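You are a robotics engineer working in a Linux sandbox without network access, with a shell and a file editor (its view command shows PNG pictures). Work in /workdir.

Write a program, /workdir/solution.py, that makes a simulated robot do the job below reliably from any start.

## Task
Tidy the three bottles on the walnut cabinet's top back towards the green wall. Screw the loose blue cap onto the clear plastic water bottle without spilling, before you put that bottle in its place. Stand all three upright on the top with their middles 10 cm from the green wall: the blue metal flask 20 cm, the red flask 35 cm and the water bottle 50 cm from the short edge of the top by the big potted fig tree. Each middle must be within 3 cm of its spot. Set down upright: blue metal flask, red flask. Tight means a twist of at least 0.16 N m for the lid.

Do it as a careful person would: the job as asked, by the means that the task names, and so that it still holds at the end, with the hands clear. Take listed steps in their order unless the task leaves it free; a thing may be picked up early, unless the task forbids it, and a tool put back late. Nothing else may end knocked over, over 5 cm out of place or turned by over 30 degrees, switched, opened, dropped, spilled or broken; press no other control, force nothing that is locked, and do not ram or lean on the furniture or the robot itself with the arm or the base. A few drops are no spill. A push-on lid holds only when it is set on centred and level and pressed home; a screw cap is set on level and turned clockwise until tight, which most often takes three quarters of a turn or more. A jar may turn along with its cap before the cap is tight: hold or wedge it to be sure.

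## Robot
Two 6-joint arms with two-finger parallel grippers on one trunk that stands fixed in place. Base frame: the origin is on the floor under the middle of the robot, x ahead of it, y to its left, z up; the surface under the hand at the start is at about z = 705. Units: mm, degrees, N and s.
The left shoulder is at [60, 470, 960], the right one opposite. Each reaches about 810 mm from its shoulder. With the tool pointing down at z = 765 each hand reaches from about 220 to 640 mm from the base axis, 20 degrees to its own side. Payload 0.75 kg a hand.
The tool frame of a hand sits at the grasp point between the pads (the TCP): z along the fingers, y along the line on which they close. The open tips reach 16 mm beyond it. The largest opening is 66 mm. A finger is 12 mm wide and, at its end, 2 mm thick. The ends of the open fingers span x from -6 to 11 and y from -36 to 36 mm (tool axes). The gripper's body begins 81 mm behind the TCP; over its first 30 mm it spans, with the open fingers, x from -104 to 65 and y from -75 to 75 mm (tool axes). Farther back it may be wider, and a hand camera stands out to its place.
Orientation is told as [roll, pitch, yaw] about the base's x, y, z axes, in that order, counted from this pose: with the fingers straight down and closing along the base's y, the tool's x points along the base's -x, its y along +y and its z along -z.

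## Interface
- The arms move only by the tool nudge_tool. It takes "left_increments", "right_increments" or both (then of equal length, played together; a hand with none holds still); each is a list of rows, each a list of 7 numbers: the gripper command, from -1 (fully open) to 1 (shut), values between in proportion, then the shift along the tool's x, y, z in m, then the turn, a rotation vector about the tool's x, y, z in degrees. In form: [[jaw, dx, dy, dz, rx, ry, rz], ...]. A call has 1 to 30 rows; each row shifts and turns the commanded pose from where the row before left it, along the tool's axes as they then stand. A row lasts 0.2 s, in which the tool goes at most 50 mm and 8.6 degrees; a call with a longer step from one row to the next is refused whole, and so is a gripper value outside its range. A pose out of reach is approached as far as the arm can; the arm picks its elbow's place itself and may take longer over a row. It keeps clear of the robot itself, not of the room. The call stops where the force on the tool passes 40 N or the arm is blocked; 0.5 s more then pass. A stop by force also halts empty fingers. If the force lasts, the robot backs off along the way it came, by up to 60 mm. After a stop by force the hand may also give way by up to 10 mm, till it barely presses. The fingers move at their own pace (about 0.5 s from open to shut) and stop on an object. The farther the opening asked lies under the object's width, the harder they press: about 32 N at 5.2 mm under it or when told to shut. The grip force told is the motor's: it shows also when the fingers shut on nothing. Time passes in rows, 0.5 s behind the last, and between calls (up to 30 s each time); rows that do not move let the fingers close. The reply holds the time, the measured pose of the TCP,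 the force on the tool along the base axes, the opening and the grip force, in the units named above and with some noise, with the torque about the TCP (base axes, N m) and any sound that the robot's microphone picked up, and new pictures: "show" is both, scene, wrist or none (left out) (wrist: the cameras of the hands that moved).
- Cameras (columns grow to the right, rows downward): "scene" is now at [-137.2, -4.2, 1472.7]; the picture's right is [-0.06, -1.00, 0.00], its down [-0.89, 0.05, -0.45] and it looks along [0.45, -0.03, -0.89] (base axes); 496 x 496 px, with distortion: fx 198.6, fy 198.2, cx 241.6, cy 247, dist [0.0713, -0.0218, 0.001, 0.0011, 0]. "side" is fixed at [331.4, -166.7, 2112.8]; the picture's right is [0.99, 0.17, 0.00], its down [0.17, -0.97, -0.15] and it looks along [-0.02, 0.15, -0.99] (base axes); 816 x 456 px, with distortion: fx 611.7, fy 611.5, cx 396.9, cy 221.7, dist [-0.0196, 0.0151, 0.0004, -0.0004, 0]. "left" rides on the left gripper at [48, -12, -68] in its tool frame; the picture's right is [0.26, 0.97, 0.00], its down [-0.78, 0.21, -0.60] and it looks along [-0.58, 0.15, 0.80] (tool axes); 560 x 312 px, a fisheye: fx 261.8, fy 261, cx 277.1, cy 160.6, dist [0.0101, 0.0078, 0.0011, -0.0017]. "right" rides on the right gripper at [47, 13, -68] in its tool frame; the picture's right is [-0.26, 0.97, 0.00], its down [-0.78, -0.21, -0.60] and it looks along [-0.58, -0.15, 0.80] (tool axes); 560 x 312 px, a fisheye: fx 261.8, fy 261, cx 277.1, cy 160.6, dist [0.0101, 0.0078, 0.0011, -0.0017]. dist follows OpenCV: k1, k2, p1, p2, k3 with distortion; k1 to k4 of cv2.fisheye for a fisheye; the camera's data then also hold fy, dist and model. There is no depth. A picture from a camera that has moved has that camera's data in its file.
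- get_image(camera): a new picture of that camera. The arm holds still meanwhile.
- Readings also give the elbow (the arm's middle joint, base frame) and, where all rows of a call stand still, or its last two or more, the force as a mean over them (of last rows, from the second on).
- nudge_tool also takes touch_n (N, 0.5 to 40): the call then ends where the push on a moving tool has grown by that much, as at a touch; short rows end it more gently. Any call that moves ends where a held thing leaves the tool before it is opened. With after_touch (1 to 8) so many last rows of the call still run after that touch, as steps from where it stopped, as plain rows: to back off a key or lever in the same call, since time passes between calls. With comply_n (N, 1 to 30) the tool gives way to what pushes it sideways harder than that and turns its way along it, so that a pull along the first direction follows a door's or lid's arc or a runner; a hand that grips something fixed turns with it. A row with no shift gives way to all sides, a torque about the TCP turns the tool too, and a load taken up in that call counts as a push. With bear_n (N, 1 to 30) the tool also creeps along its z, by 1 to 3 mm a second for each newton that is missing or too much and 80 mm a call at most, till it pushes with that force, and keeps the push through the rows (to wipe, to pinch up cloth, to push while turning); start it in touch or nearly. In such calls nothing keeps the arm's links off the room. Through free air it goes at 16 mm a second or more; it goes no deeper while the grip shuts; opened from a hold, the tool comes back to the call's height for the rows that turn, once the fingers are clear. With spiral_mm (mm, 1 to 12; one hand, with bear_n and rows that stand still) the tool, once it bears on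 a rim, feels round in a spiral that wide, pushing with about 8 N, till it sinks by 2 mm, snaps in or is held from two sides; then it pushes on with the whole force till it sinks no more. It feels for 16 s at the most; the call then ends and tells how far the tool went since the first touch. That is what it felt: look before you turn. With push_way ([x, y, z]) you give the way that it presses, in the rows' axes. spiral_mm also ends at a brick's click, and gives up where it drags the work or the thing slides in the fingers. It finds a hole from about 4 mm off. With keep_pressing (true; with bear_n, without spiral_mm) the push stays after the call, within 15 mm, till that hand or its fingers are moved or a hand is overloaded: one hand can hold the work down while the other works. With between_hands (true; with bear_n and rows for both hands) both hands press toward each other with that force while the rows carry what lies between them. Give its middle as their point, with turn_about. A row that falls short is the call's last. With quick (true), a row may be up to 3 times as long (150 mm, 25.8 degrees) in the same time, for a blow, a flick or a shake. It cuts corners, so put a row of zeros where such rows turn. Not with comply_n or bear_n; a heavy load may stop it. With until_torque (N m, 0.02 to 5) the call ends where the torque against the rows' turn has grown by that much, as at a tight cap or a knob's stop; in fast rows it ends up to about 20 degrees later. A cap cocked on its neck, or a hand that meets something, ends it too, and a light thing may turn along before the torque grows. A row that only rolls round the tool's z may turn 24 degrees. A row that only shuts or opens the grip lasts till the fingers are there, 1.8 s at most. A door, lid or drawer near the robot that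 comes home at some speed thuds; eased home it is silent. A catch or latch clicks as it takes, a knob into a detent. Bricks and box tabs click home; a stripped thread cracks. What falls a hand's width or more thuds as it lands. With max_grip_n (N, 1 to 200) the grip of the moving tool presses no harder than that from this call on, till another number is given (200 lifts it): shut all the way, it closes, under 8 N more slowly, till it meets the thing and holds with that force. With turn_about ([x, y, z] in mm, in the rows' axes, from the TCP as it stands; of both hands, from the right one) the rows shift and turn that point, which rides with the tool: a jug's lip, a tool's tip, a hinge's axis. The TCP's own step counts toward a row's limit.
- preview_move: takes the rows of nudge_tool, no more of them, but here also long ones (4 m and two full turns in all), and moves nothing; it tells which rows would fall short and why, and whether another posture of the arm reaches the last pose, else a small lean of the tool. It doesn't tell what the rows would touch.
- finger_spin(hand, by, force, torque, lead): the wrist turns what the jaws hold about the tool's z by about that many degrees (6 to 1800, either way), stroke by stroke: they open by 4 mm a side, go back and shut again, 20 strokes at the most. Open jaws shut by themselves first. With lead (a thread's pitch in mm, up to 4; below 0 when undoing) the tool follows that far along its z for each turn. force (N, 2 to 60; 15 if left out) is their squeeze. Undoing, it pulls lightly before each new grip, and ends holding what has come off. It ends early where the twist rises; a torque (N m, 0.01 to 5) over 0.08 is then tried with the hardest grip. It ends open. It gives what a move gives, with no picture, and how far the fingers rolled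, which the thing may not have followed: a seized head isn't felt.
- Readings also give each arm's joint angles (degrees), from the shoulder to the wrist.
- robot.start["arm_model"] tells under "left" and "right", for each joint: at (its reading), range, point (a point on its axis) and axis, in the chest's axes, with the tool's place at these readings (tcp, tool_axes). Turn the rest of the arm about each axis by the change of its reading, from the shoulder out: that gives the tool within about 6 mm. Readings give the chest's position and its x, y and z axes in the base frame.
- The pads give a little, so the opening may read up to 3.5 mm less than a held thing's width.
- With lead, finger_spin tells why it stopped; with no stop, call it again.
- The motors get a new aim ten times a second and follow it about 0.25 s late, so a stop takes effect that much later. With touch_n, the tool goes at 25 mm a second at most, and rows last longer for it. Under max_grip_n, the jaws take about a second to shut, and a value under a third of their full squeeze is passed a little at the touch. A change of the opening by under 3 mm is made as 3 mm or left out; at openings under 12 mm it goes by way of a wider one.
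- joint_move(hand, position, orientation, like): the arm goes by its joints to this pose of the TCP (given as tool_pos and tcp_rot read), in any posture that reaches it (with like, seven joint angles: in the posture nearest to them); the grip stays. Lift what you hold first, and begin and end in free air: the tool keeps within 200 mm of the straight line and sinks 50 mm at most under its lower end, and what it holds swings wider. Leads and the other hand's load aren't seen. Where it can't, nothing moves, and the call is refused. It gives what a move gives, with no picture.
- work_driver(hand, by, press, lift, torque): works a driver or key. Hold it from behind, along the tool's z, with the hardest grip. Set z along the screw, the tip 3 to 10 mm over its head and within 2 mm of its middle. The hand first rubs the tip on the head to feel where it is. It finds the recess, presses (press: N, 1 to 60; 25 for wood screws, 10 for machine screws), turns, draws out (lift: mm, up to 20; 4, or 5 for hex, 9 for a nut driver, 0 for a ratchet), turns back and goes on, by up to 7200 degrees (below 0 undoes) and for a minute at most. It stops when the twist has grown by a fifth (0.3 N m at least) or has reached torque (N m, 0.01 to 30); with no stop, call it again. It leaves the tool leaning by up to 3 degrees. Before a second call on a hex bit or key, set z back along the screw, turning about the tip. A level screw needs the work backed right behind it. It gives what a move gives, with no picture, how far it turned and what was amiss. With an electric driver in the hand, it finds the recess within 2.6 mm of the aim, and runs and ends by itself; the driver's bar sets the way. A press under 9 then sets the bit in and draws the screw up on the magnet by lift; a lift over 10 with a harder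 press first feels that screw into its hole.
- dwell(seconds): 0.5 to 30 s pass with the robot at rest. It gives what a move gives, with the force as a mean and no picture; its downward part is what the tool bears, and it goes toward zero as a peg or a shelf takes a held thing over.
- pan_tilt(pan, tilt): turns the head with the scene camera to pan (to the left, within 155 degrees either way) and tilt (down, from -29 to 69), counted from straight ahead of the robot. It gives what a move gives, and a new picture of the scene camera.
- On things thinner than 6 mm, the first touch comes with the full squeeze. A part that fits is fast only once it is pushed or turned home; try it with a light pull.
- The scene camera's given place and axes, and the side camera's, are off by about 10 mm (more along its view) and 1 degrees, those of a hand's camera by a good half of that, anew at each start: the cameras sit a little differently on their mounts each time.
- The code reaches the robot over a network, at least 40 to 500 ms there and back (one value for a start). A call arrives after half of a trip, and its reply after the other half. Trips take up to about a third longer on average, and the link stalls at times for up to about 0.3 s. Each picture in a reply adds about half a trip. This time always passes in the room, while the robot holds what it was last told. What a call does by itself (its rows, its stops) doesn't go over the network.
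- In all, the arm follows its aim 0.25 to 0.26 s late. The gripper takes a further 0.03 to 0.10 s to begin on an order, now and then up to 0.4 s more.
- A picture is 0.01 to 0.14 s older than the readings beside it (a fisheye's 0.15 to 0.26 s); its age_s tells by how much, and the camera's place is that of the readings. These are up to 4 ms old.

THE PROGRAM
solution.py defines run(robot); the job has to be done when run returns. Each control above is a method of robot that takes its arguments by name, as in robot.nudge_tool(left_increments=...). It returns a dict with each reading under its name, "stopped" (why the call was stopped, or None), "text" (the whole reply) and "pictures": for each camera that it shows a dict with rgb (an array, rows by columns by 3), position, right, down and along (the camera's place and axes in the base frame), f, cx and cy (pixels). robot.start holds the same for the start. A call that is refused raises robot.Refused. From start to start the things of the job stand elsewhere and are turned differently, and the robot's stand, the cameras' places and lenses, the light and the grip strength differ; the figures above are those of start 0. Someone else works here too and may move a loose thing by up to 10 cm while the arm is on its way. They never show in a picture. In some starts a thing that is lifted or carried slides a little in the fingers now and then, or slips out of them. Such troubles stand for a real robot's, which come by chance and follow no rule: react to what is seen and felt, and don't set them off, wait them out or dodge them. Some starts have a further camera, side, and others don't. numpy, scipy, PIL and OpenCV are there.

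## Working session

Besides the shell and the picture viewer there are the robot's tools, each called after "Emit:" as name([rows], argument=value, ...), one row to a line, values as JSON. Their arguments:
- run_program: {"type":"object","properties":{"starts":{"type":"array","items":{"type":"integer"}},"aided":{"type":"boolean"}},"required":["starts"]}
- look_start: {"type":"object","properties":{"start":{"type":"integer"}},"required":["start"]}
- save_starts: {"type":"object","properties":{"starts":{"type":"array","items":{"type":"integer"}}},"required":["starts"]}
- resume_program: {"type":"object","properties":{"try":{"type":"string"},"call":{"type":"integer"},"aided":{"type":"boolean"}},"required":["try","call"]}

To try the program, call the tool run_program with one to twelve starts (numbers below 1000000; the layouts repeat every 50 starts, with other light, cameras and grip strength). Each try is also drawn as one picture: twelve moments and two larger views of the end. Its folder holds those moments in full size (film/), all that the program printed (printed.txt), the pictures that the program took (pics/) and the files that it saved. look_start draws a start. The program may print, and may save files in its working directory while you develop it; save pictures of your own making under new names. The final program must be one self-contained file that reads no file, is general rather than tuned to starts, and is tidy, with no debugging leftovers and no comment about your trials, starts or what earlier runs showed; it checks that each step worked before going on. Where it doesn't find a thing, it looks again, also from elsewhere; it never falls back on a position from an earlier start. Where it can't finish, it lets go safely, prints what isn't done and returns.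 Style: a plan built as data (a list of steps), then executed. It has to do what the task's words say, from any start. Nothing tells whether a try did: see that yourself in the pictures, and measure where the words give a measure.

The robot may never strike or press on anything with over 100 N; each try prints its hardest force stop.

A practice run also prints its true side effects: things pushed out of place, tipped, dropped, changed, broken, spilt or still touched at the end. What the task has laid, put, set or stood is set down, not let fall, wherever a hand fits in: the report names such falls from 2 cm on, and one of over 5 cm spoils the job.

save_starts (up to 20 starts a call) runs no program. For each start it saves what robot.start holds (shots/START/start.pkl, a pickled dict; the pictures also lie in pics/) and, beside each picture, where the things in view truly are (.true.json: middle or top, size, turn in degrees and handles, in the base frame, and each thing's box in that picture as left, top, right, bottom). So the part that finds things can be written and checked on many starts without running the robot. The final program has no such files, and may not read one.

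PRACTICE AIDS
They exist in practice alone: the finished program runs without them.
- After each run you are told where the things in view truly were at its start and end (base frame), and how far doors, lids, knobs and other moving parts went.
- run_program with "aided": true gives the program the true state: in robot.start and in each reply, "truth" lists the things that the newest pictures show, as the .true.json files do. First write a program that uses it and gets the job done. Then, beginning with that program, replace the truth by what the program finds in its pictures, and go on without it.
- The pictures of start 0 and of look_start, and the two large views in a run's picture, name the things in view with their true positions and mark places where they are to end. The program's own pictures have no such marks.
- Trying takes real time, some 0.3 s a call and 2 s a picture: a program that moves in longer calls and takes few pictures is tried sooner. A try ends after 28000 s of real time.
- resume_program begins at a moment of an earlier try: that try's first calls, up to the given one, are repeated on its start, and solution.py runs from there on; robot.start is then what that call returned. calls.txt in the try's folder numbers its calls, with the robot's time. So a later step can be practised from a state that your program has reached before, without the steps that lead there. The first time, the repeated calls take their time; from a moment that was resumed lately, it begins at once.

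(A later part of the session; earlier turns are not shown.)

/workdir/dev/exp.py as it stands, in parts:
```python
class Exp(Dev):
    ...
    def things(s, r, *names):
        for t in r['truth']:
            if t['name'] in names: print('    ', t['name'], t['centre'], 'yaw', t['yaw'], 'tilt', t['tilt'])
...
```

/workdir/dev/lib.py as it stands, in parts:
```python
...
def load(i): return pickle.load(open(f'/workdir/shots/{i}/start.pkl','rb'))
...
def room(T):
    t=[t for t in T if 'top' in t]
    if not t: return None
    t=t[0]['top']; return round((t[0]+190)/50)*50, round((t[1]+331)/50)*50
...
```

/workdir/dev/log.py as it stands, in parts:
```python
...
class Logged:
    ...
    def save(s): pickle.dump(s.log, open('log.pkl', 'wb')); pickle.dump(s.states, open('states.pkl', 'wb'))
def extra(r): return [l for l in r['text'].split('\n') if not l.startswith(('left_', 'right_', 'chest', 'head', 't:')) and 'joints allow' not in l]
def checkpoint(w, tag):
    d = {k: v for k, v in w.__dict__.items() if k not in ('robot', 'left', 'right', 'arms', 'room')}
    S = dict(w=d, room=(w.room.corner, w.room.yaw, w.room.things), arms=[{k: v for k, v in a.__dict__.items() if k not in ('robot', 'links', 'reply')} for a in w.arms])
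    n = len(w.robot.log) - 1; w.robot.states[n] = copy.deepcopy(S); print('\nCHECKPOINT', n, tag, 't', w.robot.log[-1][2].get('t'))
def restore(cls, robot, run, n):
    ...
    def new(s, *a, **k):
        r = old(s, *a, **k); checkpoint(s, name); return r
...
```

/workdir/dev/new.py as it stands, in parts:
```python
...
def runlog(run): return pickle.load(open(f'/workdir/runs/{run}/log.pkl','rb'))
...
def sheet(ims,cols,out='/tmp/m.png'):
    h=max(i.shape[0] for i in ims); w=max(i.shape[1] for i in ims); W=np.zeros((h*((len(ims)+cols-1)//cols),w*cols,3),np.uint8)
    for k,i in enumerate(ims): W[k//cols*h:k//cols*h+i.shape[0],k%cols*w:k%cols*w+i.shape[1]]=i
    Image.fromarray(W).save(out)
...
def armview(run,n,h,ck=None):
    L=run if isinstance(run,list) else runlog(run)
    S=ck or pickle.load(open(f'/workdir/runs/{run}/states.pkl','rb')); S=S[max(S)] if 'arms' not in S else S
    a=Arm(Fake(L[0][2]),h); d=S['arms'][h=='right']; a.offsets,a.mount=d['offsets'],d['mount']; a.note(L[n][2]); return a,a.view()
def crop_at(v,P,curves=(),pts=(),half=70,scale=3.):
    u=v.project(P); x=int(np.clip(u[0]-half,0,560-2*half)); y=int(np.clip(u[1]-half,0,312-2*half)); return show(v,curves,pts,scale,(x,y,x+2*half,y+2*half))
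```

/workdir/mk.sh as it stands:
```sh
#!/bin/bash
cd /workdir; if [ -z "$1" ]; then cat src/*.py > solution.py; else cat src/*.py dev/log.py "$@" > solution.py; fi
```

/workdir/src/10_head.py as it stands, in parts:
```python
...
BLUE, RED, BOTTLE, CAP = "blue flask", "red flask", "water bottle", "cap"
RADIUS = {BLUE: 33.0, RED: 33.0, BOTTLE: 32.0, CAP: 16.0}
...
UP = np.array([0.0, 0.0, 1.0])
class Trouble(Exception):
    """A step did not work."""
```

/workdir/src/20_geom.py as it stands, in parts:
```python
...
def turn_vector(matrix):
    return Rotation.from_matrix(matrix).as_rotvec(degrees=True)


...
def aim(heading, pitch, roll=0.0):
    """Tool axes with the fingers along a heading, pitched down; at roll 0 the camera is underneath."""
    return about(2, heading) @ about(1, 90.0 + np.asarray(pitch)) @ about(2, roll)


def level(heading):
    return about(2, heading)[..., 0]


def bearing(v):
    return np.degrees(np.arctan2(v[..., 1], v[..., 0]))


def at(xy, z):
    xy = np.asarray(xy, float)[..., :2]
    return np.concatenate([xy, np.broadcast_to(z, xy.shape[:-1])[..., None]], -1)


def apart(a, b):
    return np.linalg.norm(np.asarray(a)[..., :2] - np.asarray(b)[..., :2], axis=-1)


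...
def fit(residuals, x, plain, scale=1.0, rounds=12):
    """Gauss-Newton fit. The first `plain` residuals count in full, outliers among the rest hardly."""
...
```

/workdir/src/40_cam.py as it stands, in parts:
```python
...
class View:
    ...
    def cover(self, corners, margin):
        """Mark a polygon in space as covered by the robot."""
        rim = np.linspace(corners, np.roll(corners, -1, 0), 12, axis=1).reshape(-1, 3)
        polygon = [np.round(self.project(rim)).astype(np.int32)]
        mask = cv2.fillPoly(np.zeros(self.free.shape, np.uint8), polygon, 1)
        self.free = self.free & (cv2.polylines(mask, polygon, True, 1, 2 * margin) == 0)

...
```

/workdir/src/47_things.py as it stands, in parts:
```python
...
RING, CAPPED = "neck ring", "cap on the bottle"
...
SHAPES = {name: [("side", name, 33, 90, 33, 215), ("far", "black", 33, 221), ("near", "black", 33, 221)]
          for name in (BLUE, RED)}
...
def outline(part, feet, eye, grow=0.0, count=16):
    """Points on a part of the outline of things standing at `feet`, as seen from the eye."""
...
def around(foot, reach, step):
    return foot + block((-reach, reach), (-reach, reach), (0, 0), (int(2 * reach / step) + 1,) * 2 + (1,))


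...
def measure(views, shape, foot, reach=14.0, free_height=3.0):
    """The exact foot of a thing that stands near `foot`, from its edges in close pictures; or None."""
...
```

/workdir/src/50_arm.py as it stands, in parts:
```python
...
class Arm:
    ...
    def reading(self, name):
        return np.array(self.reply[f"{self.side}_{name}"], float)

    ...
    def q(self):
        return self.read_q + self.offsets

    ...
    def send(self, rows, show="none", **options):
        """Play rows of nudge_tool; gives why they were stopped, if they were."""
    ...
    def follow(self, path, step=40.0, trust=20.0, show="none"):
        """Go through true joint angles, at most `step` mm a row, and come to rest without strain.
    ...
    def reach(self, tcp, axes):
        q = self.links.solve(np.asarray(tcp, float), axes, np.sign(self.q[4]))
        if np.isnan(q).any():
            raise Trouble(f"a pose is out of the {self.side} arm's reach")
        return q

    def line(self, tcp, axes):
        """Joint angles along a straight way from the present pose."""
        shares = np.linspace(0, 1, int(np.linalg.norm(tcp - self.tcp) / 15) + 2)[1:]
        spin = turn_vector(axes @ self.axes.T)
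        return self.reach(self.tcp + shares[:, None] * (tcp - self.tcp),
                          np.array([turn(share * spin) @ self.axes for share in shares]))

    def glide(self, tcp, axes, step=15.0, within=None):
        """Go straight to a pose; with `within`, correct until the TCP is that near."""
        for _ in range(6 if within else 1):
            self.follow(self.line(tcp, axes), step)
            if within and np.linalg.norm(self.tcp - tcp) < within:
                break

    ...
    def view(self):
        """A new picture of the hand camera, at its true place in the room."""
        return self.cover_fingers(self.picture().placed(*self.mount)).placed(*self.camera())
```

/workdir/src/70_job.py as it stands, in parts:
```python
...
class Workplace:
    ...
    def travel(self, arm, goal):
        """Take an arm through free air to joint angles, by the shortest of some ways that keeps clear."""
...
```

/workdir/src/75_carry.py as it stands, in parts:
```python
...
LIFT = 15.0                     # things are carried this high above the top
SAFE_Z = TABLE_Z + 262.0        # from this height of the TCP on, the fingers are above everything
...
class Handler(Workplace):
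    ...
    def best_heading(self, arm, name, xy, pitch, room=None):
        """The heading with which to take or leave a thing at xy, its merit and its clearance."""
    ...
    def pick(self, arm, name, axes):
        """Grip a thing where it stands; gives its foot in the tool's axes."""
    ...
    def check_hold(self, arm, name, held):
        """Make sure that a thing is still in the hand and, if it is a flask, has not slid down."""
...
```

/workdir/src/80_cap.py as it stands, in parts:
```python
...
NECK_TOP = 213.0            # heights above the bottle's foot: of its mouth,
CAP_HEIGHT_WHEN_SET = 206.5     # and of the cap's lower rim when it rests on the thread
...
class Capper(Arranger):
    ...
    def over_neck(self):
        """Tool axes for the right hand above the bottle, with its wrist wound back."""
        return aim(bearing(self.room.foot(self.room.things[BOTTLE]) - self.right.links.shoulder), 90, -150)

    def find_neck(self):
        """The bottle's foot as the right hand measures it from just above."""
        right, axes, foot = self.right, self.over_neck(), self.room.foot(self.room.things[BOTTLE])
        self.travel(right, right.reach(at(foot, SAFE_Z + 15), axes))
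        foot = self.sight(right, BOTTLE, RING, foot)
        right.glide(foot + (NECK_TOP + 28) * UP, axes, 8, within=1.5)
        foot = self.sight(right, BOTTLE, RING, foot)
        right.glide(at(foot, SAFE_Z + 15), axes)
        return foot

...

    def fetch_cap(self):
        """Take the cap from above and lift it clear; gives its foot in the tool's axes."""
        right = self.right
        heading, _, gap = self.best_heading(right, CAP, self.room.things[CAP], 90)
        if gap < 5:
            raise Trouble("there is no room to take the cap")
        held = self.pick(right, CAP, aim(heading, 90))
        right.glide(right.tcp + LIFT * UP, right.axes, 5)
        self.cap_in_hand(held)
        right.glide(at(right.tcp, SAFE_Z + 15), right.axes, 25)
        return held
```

```bash
cd /workdir; cat > dev/x6.py <<'E'
def run(robot):
    robot = Logged(robot)
    try:
        w = restore(Capper, robot, '019_start0', 180); r = w.right; foot = np.array([367.7, -83.7, 703.7]); held = w.held
        ax = w.over_neck()
        def rel():
            v = r.view(); cap = measure([v], CAP, r.tcp + r.axes @ held, reach=3, free_height=.5)
            for h in (0, 13): v.cover(cap + h * UP + 16 * level(np.arange(0, 360, 30)), 2)
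            ring = measure([v], RING, foot, reach=4, free_height=.2); return cap, ring
        def tl(tag):
            cap, ring = rel(); T = {t['name']: t for t in r.reply['truth']}; b, l = T.get('water bottle'), T.get('lid')
            print('\n' + str(tag), '#%d' % (len(robot.log) - 1), r.reply['t'], 'kin', r.tcp + r.axes @ held - foot, 'seen', ring is not None and (cap - ring), 'Fz', r.reading('force')[2], 'B', b and (b['centre'], b['tilt']), 'L', l and (l['centre'], l['tilt']))
            return cap, ring
        def tcp(h, o=0): return foot + h * UP - ax @ held + o
        for o in ([0, 0], [2.5, 0], [-2.5, 0], [0, 2.5], [0, -2.5], [3, -3]):
            o = np.r_[o, 0.]
            r.glide(tcp(215, o), ax, 3, within=.7); tl(('above', o.tolist()))
            st = r.send([np.zeros(6)] * 5, bear_n=8, spiral_mm=4); print(extra(r.reply)); r.command = r.read_pose; tl('   down')
            r.glide(r.tcp * [1, 1, 0] + tcp(219) * UP, ax, 3)
    finally:
        robot.save()
E
./mk.sh dev/x6.py
```

```text
(no output)
```

Emit:
resume_program(try="019_start0", call=180, aided=true)

```text
start 0: the program ran to its end; ended at 474 s after 57 calls; force stops 0; side effects: water bottle is still touched; water bottle/cap is still touched; picture: runs/021_start0/film.png
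truly, at the start (base frame, mm): vacuum flask middle [388.0, 123.0, 806.0], turned 4.0 degrees; narrow walnut top top [410.0, 69.0, 705.0], turned -90.0 degrees; vacuum flask middle [342.0, -34.0, 806.0], turned 63.0 degrees; water bottle middle [340.0, -124.0, 811.0], turned -90.0 degrees; flask cap middle [388.0, 123.0, 906.0], turned 4.0 degrees; flask cap middle [342.0, -34.0, 906.0], turned 63.0 degrees; lid middle [300.0, -222.0, 711.0], turned -90.0 degrees; dark cloth middle [404.0, -503.0, 721.0], its own corners [[384.0, -483.0, 706.0], [333.0, -540.0, 721.0], [461.0, -610.0, 706.0], [463.0, -463.0, 706.0]], 37% lying open
truly, at the end (base frame, mm): vacuum flask middle [388.0, 123.0, 806.0], turned 4.0 degrees; narrow walnut top top [410.0, 69.0, 705.0], turned -90.0 degrees; vacuum flask middle [467.0, -7.0, 806.0], turned 102.0 degrees; water bottle middle [361.0, -91.0, 813.0], turned -89.0 degrees; lid middle [362.0, -91.0, 920.0], turned 98.0 degrees; flask cap middle [467.0, -7.0, 906.0], turned 102.0 degrees; flask cap middle [388.0, 123.0, 906.0], turned 4.0 degrees; dark cloth middle [404.0, -503.0, 721.0], its own corners [[384.0, -483.0, 706.0], [333.0, -540.0, 721.0], [461.0, -610.0, 706.0], [463.0, -463.0, 706.0]], 37% lying open
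3 [0.16, 0.34, 0.2]; 
('above', [2.5, 0.0, 0.0]) #197 346.0 kin [  1.4   0.  214.2] seen [  3.4   2.2 214.4] Fz 1.2 B ([361.0, -89.0, 812.0], 0) L ([364.0, -87.0, 927.0], 2)
['the right tool went since the first touch: [0.4, 0.5, -0.8]']
DEV measure cap [0.76] 45 54 [0.22, 0.17, 0.28]; 
   down #199 364.4 kin [  4.    2.6 211.6] seen False Fz 17.1 B ([361.0, -89.0, 811.0], 0) L ([366.0, -85.0, 924.0], 3)
DEV measure cap [0.81] 47 60 [0.18, 0.14, 0.26]; 
('above', [-2.5, 0.0, 0.0]) #207 376.6 kin [ -3.7  -1.4 211.5] seen False Fz 1.8 B ([360.0, -90.0, 812.0], 1) L ([359.0, -89.0, 924.0], 7)
['the right tool went since the first touch: [-0.4, -1.9, -5.8]', 'stopped in row 5 (right hand): it sank and bears again, or is held from two sides; the commanded pose is now the measured one']
DEV measure cap [0.74] 48 51 [0.21, 0.15, 0.27]; DEV measure neck ring [0.13] 23 24 [0.15, 0.3, 0.2]; 
   down #209 381.6 kin [ -2.9  -2.4 205.1] seen [  0.5   1.3 205.9] Fz 2.3 B ([360.0, -90.0, 812.0], 1) L ([359.0, -90.0, 918.0], 1)
DEV measure cap [0.8] 55 60 [0.19, 0.14, 0.25]; DEV measure neck ring [0.19] 20 22 [0.16, 0.36, 0.2]; 
('above', [0.0, 2.5, 0.0]) #214 390.5 kin [ -0.5   2.2 215.1] seen [  3.1   5.3 215.9] Fz 0.3 B ([360.0, -90.0, 812.0], 0) L ([362.0, -85.0, 928.0], 1)
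['the right tool went since the first touch: [0.5, 0.8, 0.1]']
DEV measure cap [0.72] 54 58 [0.17, 0.15, 0.26]; 
   down #216 409.3 kin [  2.6   5.  213.9] seen False Fz 21.3 B ([361.0, -90.0, 812.0], 0) L ([364.0, -83.0, 927.0], 4)
DEV measure cap [0.75] 55 59 [0.19, 0.15, 0.26]; DEV measure neck ring [0.39] 32 35 [0.14, 0.19, 0.2]; 
('above', [0.0, -2.5, 0.0]) #224 421.1 kin [ -2.4  -3.8 211.6] seen [  0.3   0.3 212.5] Fz 2.5 B ([360.0, -90.0, 811.0], 0) L ([360.0, -91.0, 925.0], 1)
['the right tool went since the first touch: [-2.5, -2.9, -0.7]']
DEV measure cap [0.72] 32 33 [0.48, 0.2, 0.49]; 
   down #226 439.7 kin [ -3.7  -4.5 204.7] seen False Fz 9.7 B ([360.0, -91.0, 812.0], 1) L ([358.0, -92.0, 918.0], 1)
DEV measure cap [0.76] 36 40 [0.38, 0.2, 0.38]; DEV measure neck ring [0.29] 29 30 [0.15, 0.24, 0.2]; 
('above', [3.0, -3.0, 0.0]) #234 452.5 kin [  3.1  -3.9 212.9] seen [  2.3   1.3 213.5] Fz -4.5 B ([365.0, -90.0, 820.0], 1) L ([365.0, -92.0, 926.0], 1)
['the right tool went since the first touch: [-1.9, -0.5, -1.4]']
DEV measure cap [0.66] 24 38 [0.18, 0.22, 0.41]; 
   down #236 471.7 kin [  4.1  -2.5 203.8] seen False Fz 11.8 B ([364.0, -88.0, 812.0], 1) L ([365.0, -90.0, 918.0], 1)
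```

```bash
cd /workdir; cat runs/021_start0/printed.txt | sed 's/DEV measure[^;]*; //g' | grep -v '^$' | cut -c1-330 | head -12
```

```text
('above', [0.0, 0.0, 0.0]) #187 320.1 kin [ -0.1  -0.3 216. ] seen [  0.2   0.4 215.9] Fz -5.0 B ([363.0, -87.0, 812.0], 0) L ([362.0, -88.0, 927.0], 1)
['the right tool went since the first touch: [-3.0, -4.0, -7.0]', 'stopped in row 5 (right hand): it sank and bears again, or is held from two sides; the commanded pose is now the measured one']
   down #189 334.4 kin [ -0.3  -1.1 206. ] seen False Fz 2.2 B ([362.0, -88.0, 812.0], 1) L ([362.0, -89.0, 918.0], 1)
('above', [2.5, 0.0, 0.0]) #197 346.0 kin [  1.4   0.  214.2] seen [  3.4   2.2 214.4] Fz 1.2 B ([361.0, -89.0, 812.0], 0) L ([364.0, -87.0, 927.0], 2)
['the right tool went since the first touch: [0.4, 0.5, -0.8]']
   down #199 364.4 kin [  4.    2.6 211.6] seen False Fz 17.1 B ([361.0, -89.0, 811.0], 0) L ([366.0, -85.0, 924.0], 3)
('above', [-2.5, 0.0, 0.0]) #207 376.6 kin [ -3.7  -1.4 211.5] seen False Fz 1.8 B ([360.0, -90.0, 812.0], 1) L ([359.0, -89.0, 924.0], 7)
['the right tool went since the first touch: [-0.4, -1.9, -5.8]', 'stopped in row 5 (right hand): it sank and bears again, or is held from two sides; the commanded pose is now the measured one']
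   down #209 381.6 kin [ -2.9  -2.4 205.1] seen [  0.5   1.3 205.9] Fz 2.3 B ([360.0, -90.0, 812.0], 1) L ([359.0, -90.0, 918.0], 1)
('above', [0.0, 2.5, 0.0]) #214 390.5 kin [ -0.5   2.2 215.1] seen [  3.1   5.3 215.9] Fz 0.3 B ([360.0, -90.0, 812.0], 0) L ([362.0, -85.0, 928.0], 1)
['the right tool went since the first touch: [0.5, 0.8, 0.1]']
   down #216 409.3 kin [  2.6   5.  213.9] seen False Fz 21.3 B ([361.0, -90.0, 812.0], 0) L ([364.0, -83.0, 927.0], 4)
```

```bash
cd /workdir; python3 - <<'E'
exec(open('/workdir/dev/new.py').read())
a,v=armview('018_start0',130,'left'); foot=np.array([369.9,-84.2,704.5]); print(v.eye,a.tcp)
hd=bearing(v.eye-foot); A=np.arange(-88,89,11)+hd
cur=[foot+h*UP+r*level(A) for h,r in ((198,16.4),(202,16.4),(213,13))]
ims=[crop_at(v,foot+200*UP,cur,half=80,scale=4.2)]
L=runlog('020_start0'); S=pickle.load(open('runs/018_start0/states.pkl','rb'))
for n in (199,201,280):
    a,v=armview(L,n,'right',S); f=np.array([367.,-84.5,705]); ims.append(crop_at(v,f+203*UP,[outline(p,f,v.eye,0,24) for p in SHAPES[RING]],half=80,scale=4.2))
sheet(ims,2)
E
```

```text
[320.1 -37.4 902.4] [373.9 -79.3 937.9]
```

View /tmp/m.png

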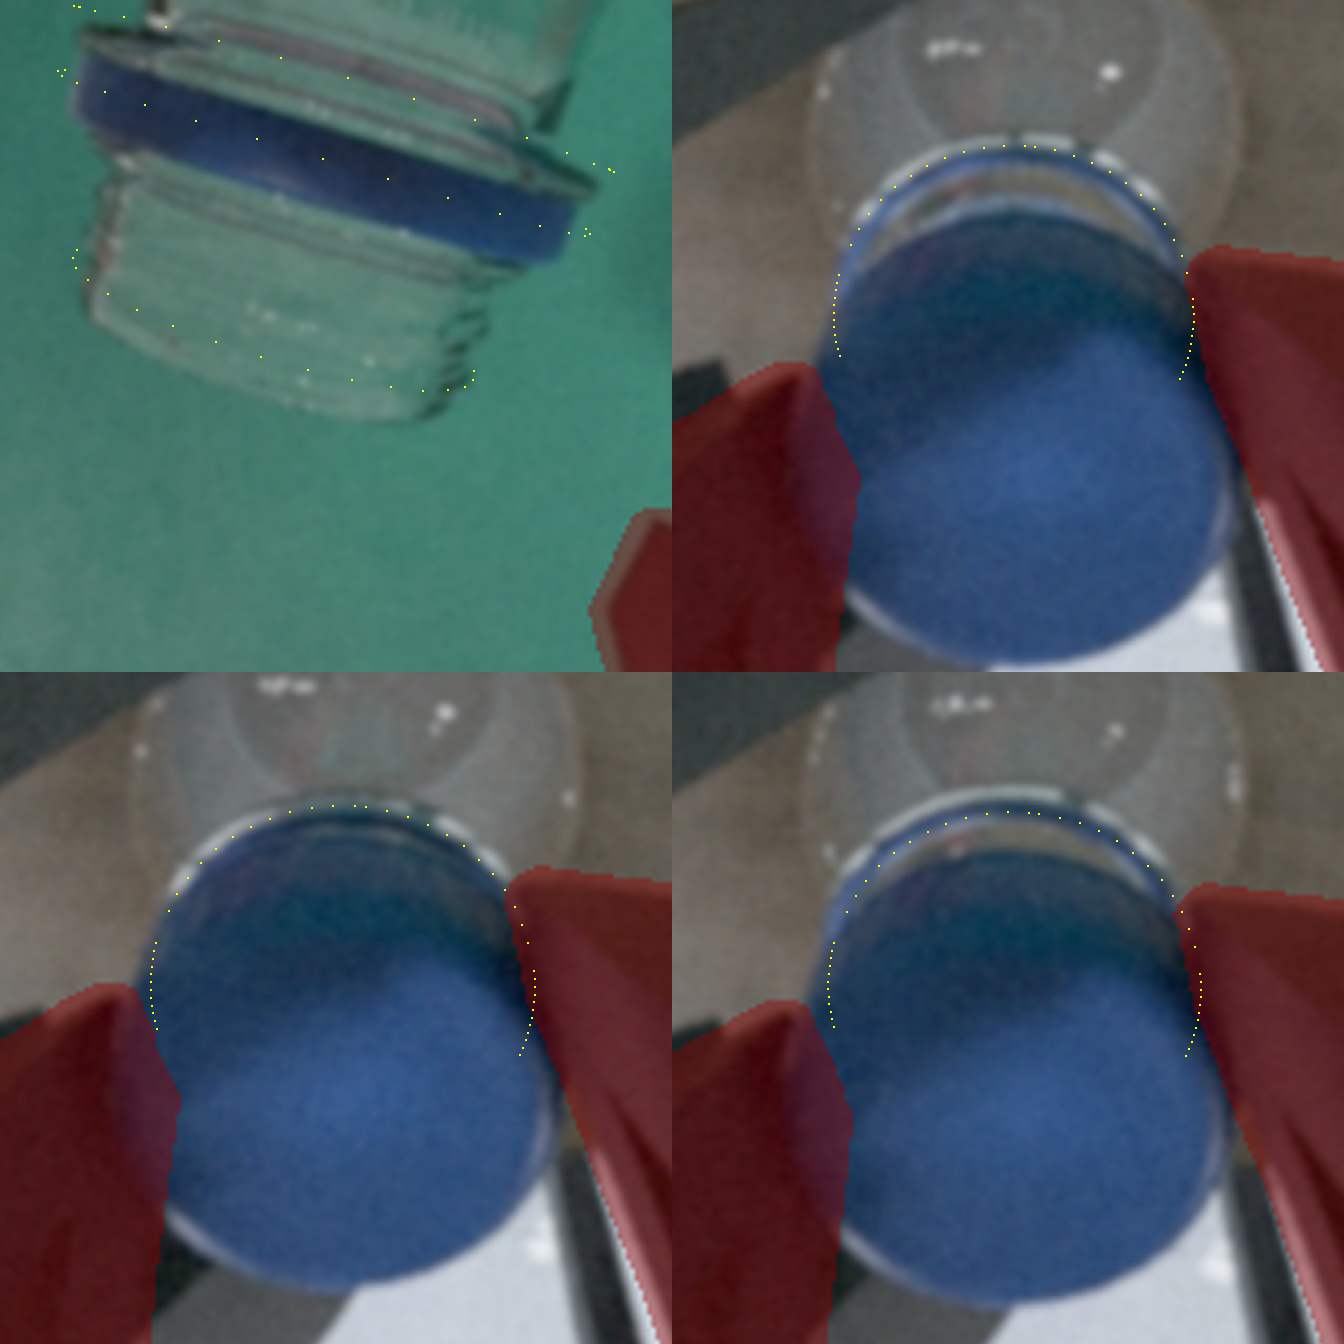

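```bash
cd /workdir; sed -i 's/SHAPES\[RING\] = .*/SHAPES[RING] = [("flank", "ring", 16.2, RING_HEIGHT + 2), ("near", "ring", 15.5, RING_HEIGHT - 1)]/' src/47_things.py
python3 - <<'E'
p='src/80_cap.py'; s=open(p).read()
s=s[:s.index('    def find_neck(self):')]+'''    def fetch_cap(self):
        """Take the cap from above and lift it clear; gives its foot in the tool's axes."""
        right = self.right
        heading, _, gap = self.best_heading(right, CAP, self.room.things[CAP], 90)
        if gap < 5:
            raise Trouble("there is no room to take the cap")
        held = self.pick(right, CAP, aim(heading, 90))
        right.glide(right.tcp + LIFT * UP, right.axes, 5)
        self.check_hold(right, CAP, held)
        right.glide(at(right.tcp, SAFE_Z + 15), right.axes, 25)
        return held

    def cap_and_neck(self, held, foot, reach, free_height):
        """From one picture: the held cap's foot in the right tool's axes, and the bottle's foot or None."""
        right = self.right
        self.check_hold(right, CAP, held)
        view = right.view()
        cap = measure([view], CAP, right.tcp + right.axes @ held, 5)
        if cap is None:
            raise Trouble("the cap does not sit well in the right hand")
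        view.cover(cap + RADIUS[CAP] * level(np.arange(0, 360, 30)), 2)
        return right.axes.T @ (cap - right.tcp), measure([view], RING, foot, reach, free_height)

    def seat_cap(self, held):
        """Set the cap onto the neck, with light tries round the spot where it is seen to fit.

        Gives the cap's foot in the tool's axes and the bottle's foot.
        """
        right, axes, foot = self.right, self.over_neck(), self.room.foot(self.room.things[BOTTLE])
        self.travel(right, right.reach(at(foot, SAFE_Z + 18), axes))
        held, foot = self.cap_and_neck(held, foot, 16, 2.0)
        print('DEV far #%d' % (len(self.robot.log) - 1), held, foot)
        if foot is None:
            raise Trouble("the bottle's neck is not under the right hand")

        def tcp(height, offset):
            return foot + offset + height * UP - axes @ held

        offsets = around(np.zeros(3), 4, 0.25)
        chance = np.exp(-np.sum(offsets ** 2, 1) / 3)
        offset, drift = np.zeros(3), np.zeros(3)
        right.glide(tcp(NECK_TOP + 15, offset), axes, 10)
        for _ in range(16):
            right.glide(tcp(NECK_TOP + 7, offset), axes, 4, within=1.5)
            held, seen = self.cap_and_neck(held, foot, 5, 0.2)
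            foot = foot if seen is None else seen
            offset = offsets[((cdist(offsets, offsets) < 0.9) @ chance).argmax()]
            right.glide(tcp(NECK_TOP + 3, offset - drift), axes, 2, within=0.5)
            print('DEV hover #%d' % (len(self.robot.log) - 1), seen, 'offset', offset, 'drift', drift, 'at', right.tcp - tcp(0, 0))
            for height in (NECK_TOP - 4, NECK_TOP - 10):
                right.follow(right.line(tcp(height, offset - drift), axes), 2, trust=0)
                print('DEV   peck', right.tcp - tcp(0, 0), right.reading('force'))
            if right.tcp[2] < tcp((NECK_TOP + CAP_HEIGHT_WHEN_SET) / 2, offset)[2]:
                return held, foot
            held, seen = self.cap_and_neck(held, foot, 5, 0.2)
            cap = right.tcp + right.axes @ held
            landed = at(cap - (foot if seen is None else seen), 0)
            print('DEV   landed #%d' % (len(self.robot.log) - 1), landed, held, seen)
            chance[apart(offsets, landed) < 1.1] *= 0.15
            drift = np.clip(drift + 0.5 * (landed - offset), -2, 2)
            foot = at(foot, foot[2] + np.clip(cap[2] - NECK_TOP - foot[2], -1, 1))
            right.glide(right.tcp + 5 * UP, axes, 4)
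        raise Trouble("the cap does not go onto the neck")


'''
open(p,'w').write(s)
E
cat > dev/x7.py <<'E'
def run(robot):
    robot = Logged(robot)
    try:
        w = restore(Capper, robot, '018_start0', 170); r = w.right
        held, foot = w.seat_cap(w.held); w.held = held; w.foot = foot; checkpoint(w, 'seated')
        def tl(tag):
            r.send([np.zeros(6)], 'wrist'); T = {t['name']: t for t in r.reply['truth']}; b, l = T.get('water bottle'), T.get('lid')
            print(tag, '#%d' % (len(robot.log) - 1), 'cap', r.tcp + r.axes @ held - foot, 'Fz', r.reading('force')[2], 'Mz', r.reading('moment')[2], 'q6 %.1f lag %.1f' % (r.q[5], turn_vector(r.read_pose[1].T @ r.command[1])[2]), 'B', b and (b['centre'], b['yaw'], b['tilt']), 'L', l and (l['centre'], l['yaw'], l['tilt']), extra(r.reply))
        tl('seated')
        while r.q[5] < 160:
            st = r.send([np.r_[0, 0, 4e-3 * 5 / 360, 0, 0, 5]] * (5 if r.q[5] < 60 else 1)); tl('turn')
            if st or turn_vector(r.read_pose[1].T @ r.command[1])[2] > 6: print(st); break
        checkpoint(w, 'tight')
    finally:
        robot.save()
E
./mk.sh dev/x7.py
```

```text
(no output)
```

Emit:
resume_program(try="018_start0", call=170, aided=true)

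```text
start 0: the program ran to its end; ended at 359 s after 69 calls; force stops 0; side effects: water bottle is still touched; water bottle/cap is still touched; picture: runs/022_start0/film.png
truly, at the start (base frame, mm): vacuum flask middle [388.0, 123.0, 806.0], turned 4.0 degrees; narrow walnut top top [410.0, 69.0, 705.0], turned -90.0 degrees; vacuum flask middle [342.0, -34.0, 806.0], turned 63.0 degrees; water bottle middle [340.0, -124.0, 811.0], turned -90.0 degrees; flask cap middle [388.0, 123.0, 906.0], turned 4.0 degrees; flask cap middle [342.0, -34.0, 906.0], turned 63.0 degrees; lid middle [300.0, -222.0, 711.0], turned -90.0 degrees; dark cloth middle [404.0, -503.0, 721.0], its own corners [[384.0, -483.0, 706.0], [333.0, -540.0, 721.0], [461.0, -610.0, 706.0], [463.0, -463.0, 706.0]], 37% lying open
truly, at the end (base frame, mm): vacuum flask middle [388.0, 123.0, 806.0], turned 4.0 degrees; narrow walnut top top [410.0, 69.0, 705.0], turned -90.0 degrees; vacuum flask middle [467.0, -7.0, 806.0], turned 102.0 degrees; water bottle middle [358.0, -89.0, 812.0], turned -99.0 degrees; lid middle [358.0, -90.0, 915.0], turned 169.0 degrees; flask cap middle [467.0, -7.0, 906.0], turned 102.0 degrees; flask cap middle [388.0, 123.0, 906.0], turned 4.0 degrees; dark cloth middle [404.0, -503.0, 721.0], its own corners [[384.0, -483.0, 706.0], [333.0, -540.0, 721.0], [461.0, -610.0, 706.0], [463.0, -463.0, 706.0]], 37% lying open
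0, -88.0, 812.0], -90.0, 0) L ([361.0, -89.0, 916.0], -139.0, 0) []
turn #207 cap [ -1.4  -2.  202.4] Fz 1.8 Mz 0.06 q6 85.0 lag 0.0 B ([361.0, -88.0, 812.0], -90.0, 0) L ([361.0, -89.0, 915.0], -144.0, 0) []
turn #209 cap [ -1.1  -2.  202.4] Fz 7.1 Mz 0.01 q6 90.2 lag -0.2 B ([361.0, -88.0, 812.0], -90.0, 0) L ([361.0, -88.0, 915.0], -149.0, 0) []
turn #211 cap [ -1.1  -1.9 202.3] Fz 3.1 Mz 0.09 q6 94.8 lag 0.1 B ([361.0, -88.0, 812.0], -90.0, 0) L ([361.0, -88.0, 915.0], -153.0, 0) []
turn #213 cap [ -1.1  -1.9 202.3] Fz 2.5 Mz 0.19 q6 99.6 lag 0.3 B ([361.0, -88.0, 812.0], -90.0, 0) L ([361.0, -88.0, 915.0], -158.0, 0) []
turn #215 cap [ -1.   -1.7 202.2] Fz 4.4 Mz 0.2 q6 104.4 lag 0.5 B ([362.0, -88.0, 812.0], -90.0, 0) L ([361.0, -88.0, 915.0], -163.0, 0) []
turn #217 cap [ -1.   -1.7 202.1] Fz 7.8 Mz 0.21 q6 109.5 lag 0.4 B ([362.0, -88.0, 812.0], -90.0, 0) L ([362.0, -88.0, 915.0], -168.0, 0) []
turn #219 cap [ -1.1  -1.6 202.1] Fz 2.5 Mz 0.33 q6 113.8 lag 1.1 B ([362.0, -88.0, 812.0], -90.0, 0) L ([362.0, -88.0, 915.0], -172.0, 0) []
turn #221 cap [ -1.   -1.5 202. ] Fz 6.2 Mz 0.27 q6 119.1 lag 0.9 B ([362.0, -88.0, 812.0], -90.0, 0) L ([362.0, -88.0, 915.0], -177.0, 0) []
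turn #223 cap [ -1.1  -1.4 202. ] Fz 2.0 Mz 0.4 q6 123.8 lag 1.2 B ([362.0, -88.0, 812.0], -90.0, 0) L ([362.0, -88.0, 915.0], 179.0, 0) []
turn #225 cap [ -1.7  -0.5 202. ] Fz 5.0 Mz 0.46 q6 128.3 lag 1.8 B ([362.0, -88.0, 811.0], -91.0, 0) L ([362.0, -88.0, 915.0], 178.0, 0) []
turn #227 cap [ -1.8   0.2 202. ] Fz 6.5 Mz 0.63 q6 132.6 lag 2.7 B ([362.0, -88.0, 811.0], -92.0, 0) L ([361.0, -88.0, 915.0], 177.0, 0) []
turn #229 cap [ -2.3   0.8 202. ] Fz 0.3 Mz 0.59 q6 137.7 lag 2.5 B ([361.0, -88.0, 812.0], -94.0, 0) L ([361.0, -88.0, 915.0], 175.0, 0) []
turn #231 cap [ -2.5   1.2 202.1] Fz -1.7 Mz 0.69 q6 142.5 lag 2.7 B ([361.0, -88.0, 812.0], -98.0, 0) L ([361.0, -88.0, 915.0], 171.0, 0) []
turn #233 cap [ -3.    1.8 202.2] Fz 3.0 Mz 0.83 q6 146.9 lag 3.6 B ([360.0, -88.0, 812.0], -98.0, 0) L ([360.0, -88.0, 915.0], 170.0, 0) []
turn #235 cap [ -3.2   2.7 202.2] Fz 0.5 Mz 0.63 q6 152.8 lag 2.6 B ([360.0, -88.0, 812.0], -99.0, 1) L ([359.0, -89.0, 915.0], 170.0, 0) []
turn #237 cap [ -3.1   3.2 202.3] Fz -0.8 Mz 0.67 q6 157.6 lag 2.8 B ([359.0, -89.0, 812.0], -99.0, 1) L ([359.0, -90.0, 915.0], 170.0, 1) []
turn #239 cap [ -2.9   3.6 202.2] Fz 1.9 Mz 0.75 q6 162.5 lag 2.9 B ([358.0, -89.0, 812.0], -99.0, 1) L ([358.0, -90.0, 915.0], 169.0, 1) []

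CHECKPOINT 239 tight t 359.4
```

```bash
cd /workdir; cat runs/022_start0/printed.txt | sed 's/DEV measure[^;]*; //g' | grep -v '^$' | cut -c1-200 | head -26
```

```text
DEV far #172 [ 1.2 -0.9 18.4] [368.1 -84.1 705.1]
DEV hover #182 [367.9 -84.9 705.2] offset [0. 0. 0.] drift [0. 0. 0.] at [  0.4  -0.1 216.2]
DEV   peck [ -0.2   1.  204.8] [10.6 14.9  3.2]
DEV   peck [ -0.5   0.6 205.1] [-1.8  0.8  0.6]
CHECKPOINT 184 seated t 307.5
seated #185 cap [ -0.4   0.7 205.1] Fz -1.0 Mz 0.02 q6 -149.9 lag -0.0 B ([363.0, -87.0, 812.0], -89.0, 0) L ([363.0, -88.0, 918.0], 90.0, 0) []
turn #187 cap [ -0.3   0.6 205. ] Fz 4.1 Mz 0.02 q6 -124.9 lag 0.0 B ([363.0, -87.0, 812.0], -89.0, 0) L ([363.0, -88.0, 918.0], 65.0, 0) []
turn #189 cap [ -0.5   0.2 204.8] Fz -0.1 Mz 0.06 q6 -100.3 lag 0.4 B ([362.0, -88.0, 812.0], -90.0, 1) L ([362.0, -89.0, 918.0], 41.0, 0) []
turn #191 cap [ -0.5  -0.1 204.5] Fz 5.0 Mz 0.06 q6 -74.9 lag 0.0 B ([361.0, -88.0, 812.0], -90.0, 1) L ([362.0, -89.0, 917.0], 15.0, 1) []
turn #193 cap [ -0.7  -0.6 204. ] Fz 4.0 Mz 0.05 q6 -50.1 lag 0.3 B ([361.0, -88.0, 812.0], -90.0, 1) L ([361.0, -89.0, 917.0], -9.0, 1) []
turn #195 cap [ -0.7  -1.2 203.7] Fz 4.0 Mz 0.06 q6 -25.3 lag 0.4 B ([361.0, -89.0, 812.0], -90.0, 1) L ([360.0, -90.0, 917.0], -34.0, 1) []
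turn #197 cap [ -1.2  -1.9 203.6] Fz 0.5 Mz 0.1 q6 0.1 lag 0.1 B ([360.0, -89.0, 812.0], -90.0, 1) L ([360.0, -90.0, 917.0], -59.0, 1) []
turn #199 cap [ -1.4  -2.3 203.4] Fz -0.8 Mz 0.11 q6 24.9 lag 0.2 B ([360.0, -89.0, 812.0], -90.0, 0) L ([360.0, -90.0, 916.0], -84.0, 0) []
turn #201 cap [ -1.3  -2.3 202.8] Fz 5.2 Mz -0.01 q6 50.2 lag -0.1 B ([361.0, -89.0, 812.0], -90.0, 0) L ([360.0, -89.0, 916.0], -109.0, 0) []
turn #203 cap [ -1.4  -2.2 202.5] Fz 1.4 Mz 0.04 q6 75.0 lag 0.1 B ([361.0, -89.0, 812.0], -90.0, 0) L ([361.0, -89.0, 916.0], -134.0, 0) []
turn #205 cap [ -1.4  -2.2 202.5] Fz 2.9 Mz 0.05 q6 79.9 lag 0.2 B ([361.0, -88.0, 812.0], -90.0, 0) L ([361.0, -89.0, 916.0], -139.0, 0) []
turn #207 cap [ -1.4  -2.  202.4] Fz 1.8 Mz 0.06 q6 85.0 lag 0.0 B ([361.0, -88.0, 812.0], -90.0, 0) L ([361.0, -89.0, 915.0], -144.0, 0) []
turn #209 cap [ -1.1  -2.  202.4] Fz 7.1 Mz 0.01 q6 90.2 lag -0.2 B ([361.0, -88.0, 812.0], -90.0, 0) L ([361.0, -88.0, 915.0], -149.0, 0) []
turn #211 cap [ -1.1  -1.9 202.3] Fz 3.1 Mz 0.09 q6 94.8 lag 0.1 B ([361.0, -88.0, 812.0], -90.0, 0) L ([361.0, -88.0, 915.0], -153.0, 0) []
turn #213 cap [ -1.1  -1.9 202.3] Fz 2.5 Mz 0.19 q6 99.6 lag 0.3 B ([361.0, -88.0, 812.0], -90.0, 0) L ([361.0, -88.0, 915.0], -158.0, 0) []
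turn #215 cap [ -1.   -1.7 202.2] Fz 4.4 Mz 0.2 q6 104.4 lag 0.5 B ([362.0, -88.0, 812.0], -90.0, 0) L ([361.0, -88.0, 915.0], -163.0, 0) []
turn #217 cap [ -1.   -1.7 202.1] Fz 7.8 Mz 0.21 q6 109.5 lag 0.4 B ([362.0, -88.0, 812.0], -90.0, 0) L ([362.0, -88.0, 915.0], -168.0, 0) []
turn #219 cap [ -1.1  -1.6 202.1] Fz 2.5 Mz 0.33 q6 113.8 lag 1.1 B ([362.0, -88.0, 812.0], -90.0, 0) L ([362.0, -88.0, 915.0], -172.0, 0) []
turn #221 cap [ -1.   -1.5 202. ] Fz 6.2 Mz 0.27 q6 119.1 lag 0.9 B ([362.0, -88.0, 812.0], -90.0, 0) L ([362.0, -88.0, 915.0], -177.0, 0) []
turn #223 cap [ -1.1  -1.4 202. ] Fz 2.0 Mz 0.4 q6 123.8 lag 1.2 B ([362.0, -88.0, 812.0], -90.0, 0) L ([362.0, -88.0, 915.0], 179.0, 0) []
turn #225 cap [ -1.7  -0.5 202. ] Fz 5.0 Mz 0.46 q6 128.3 lag 1.8 B ([362.0, -88.0, 811.0], -91.0, 0) L ([362.0, -88.0, 915.0], 178.0, 0) []
```

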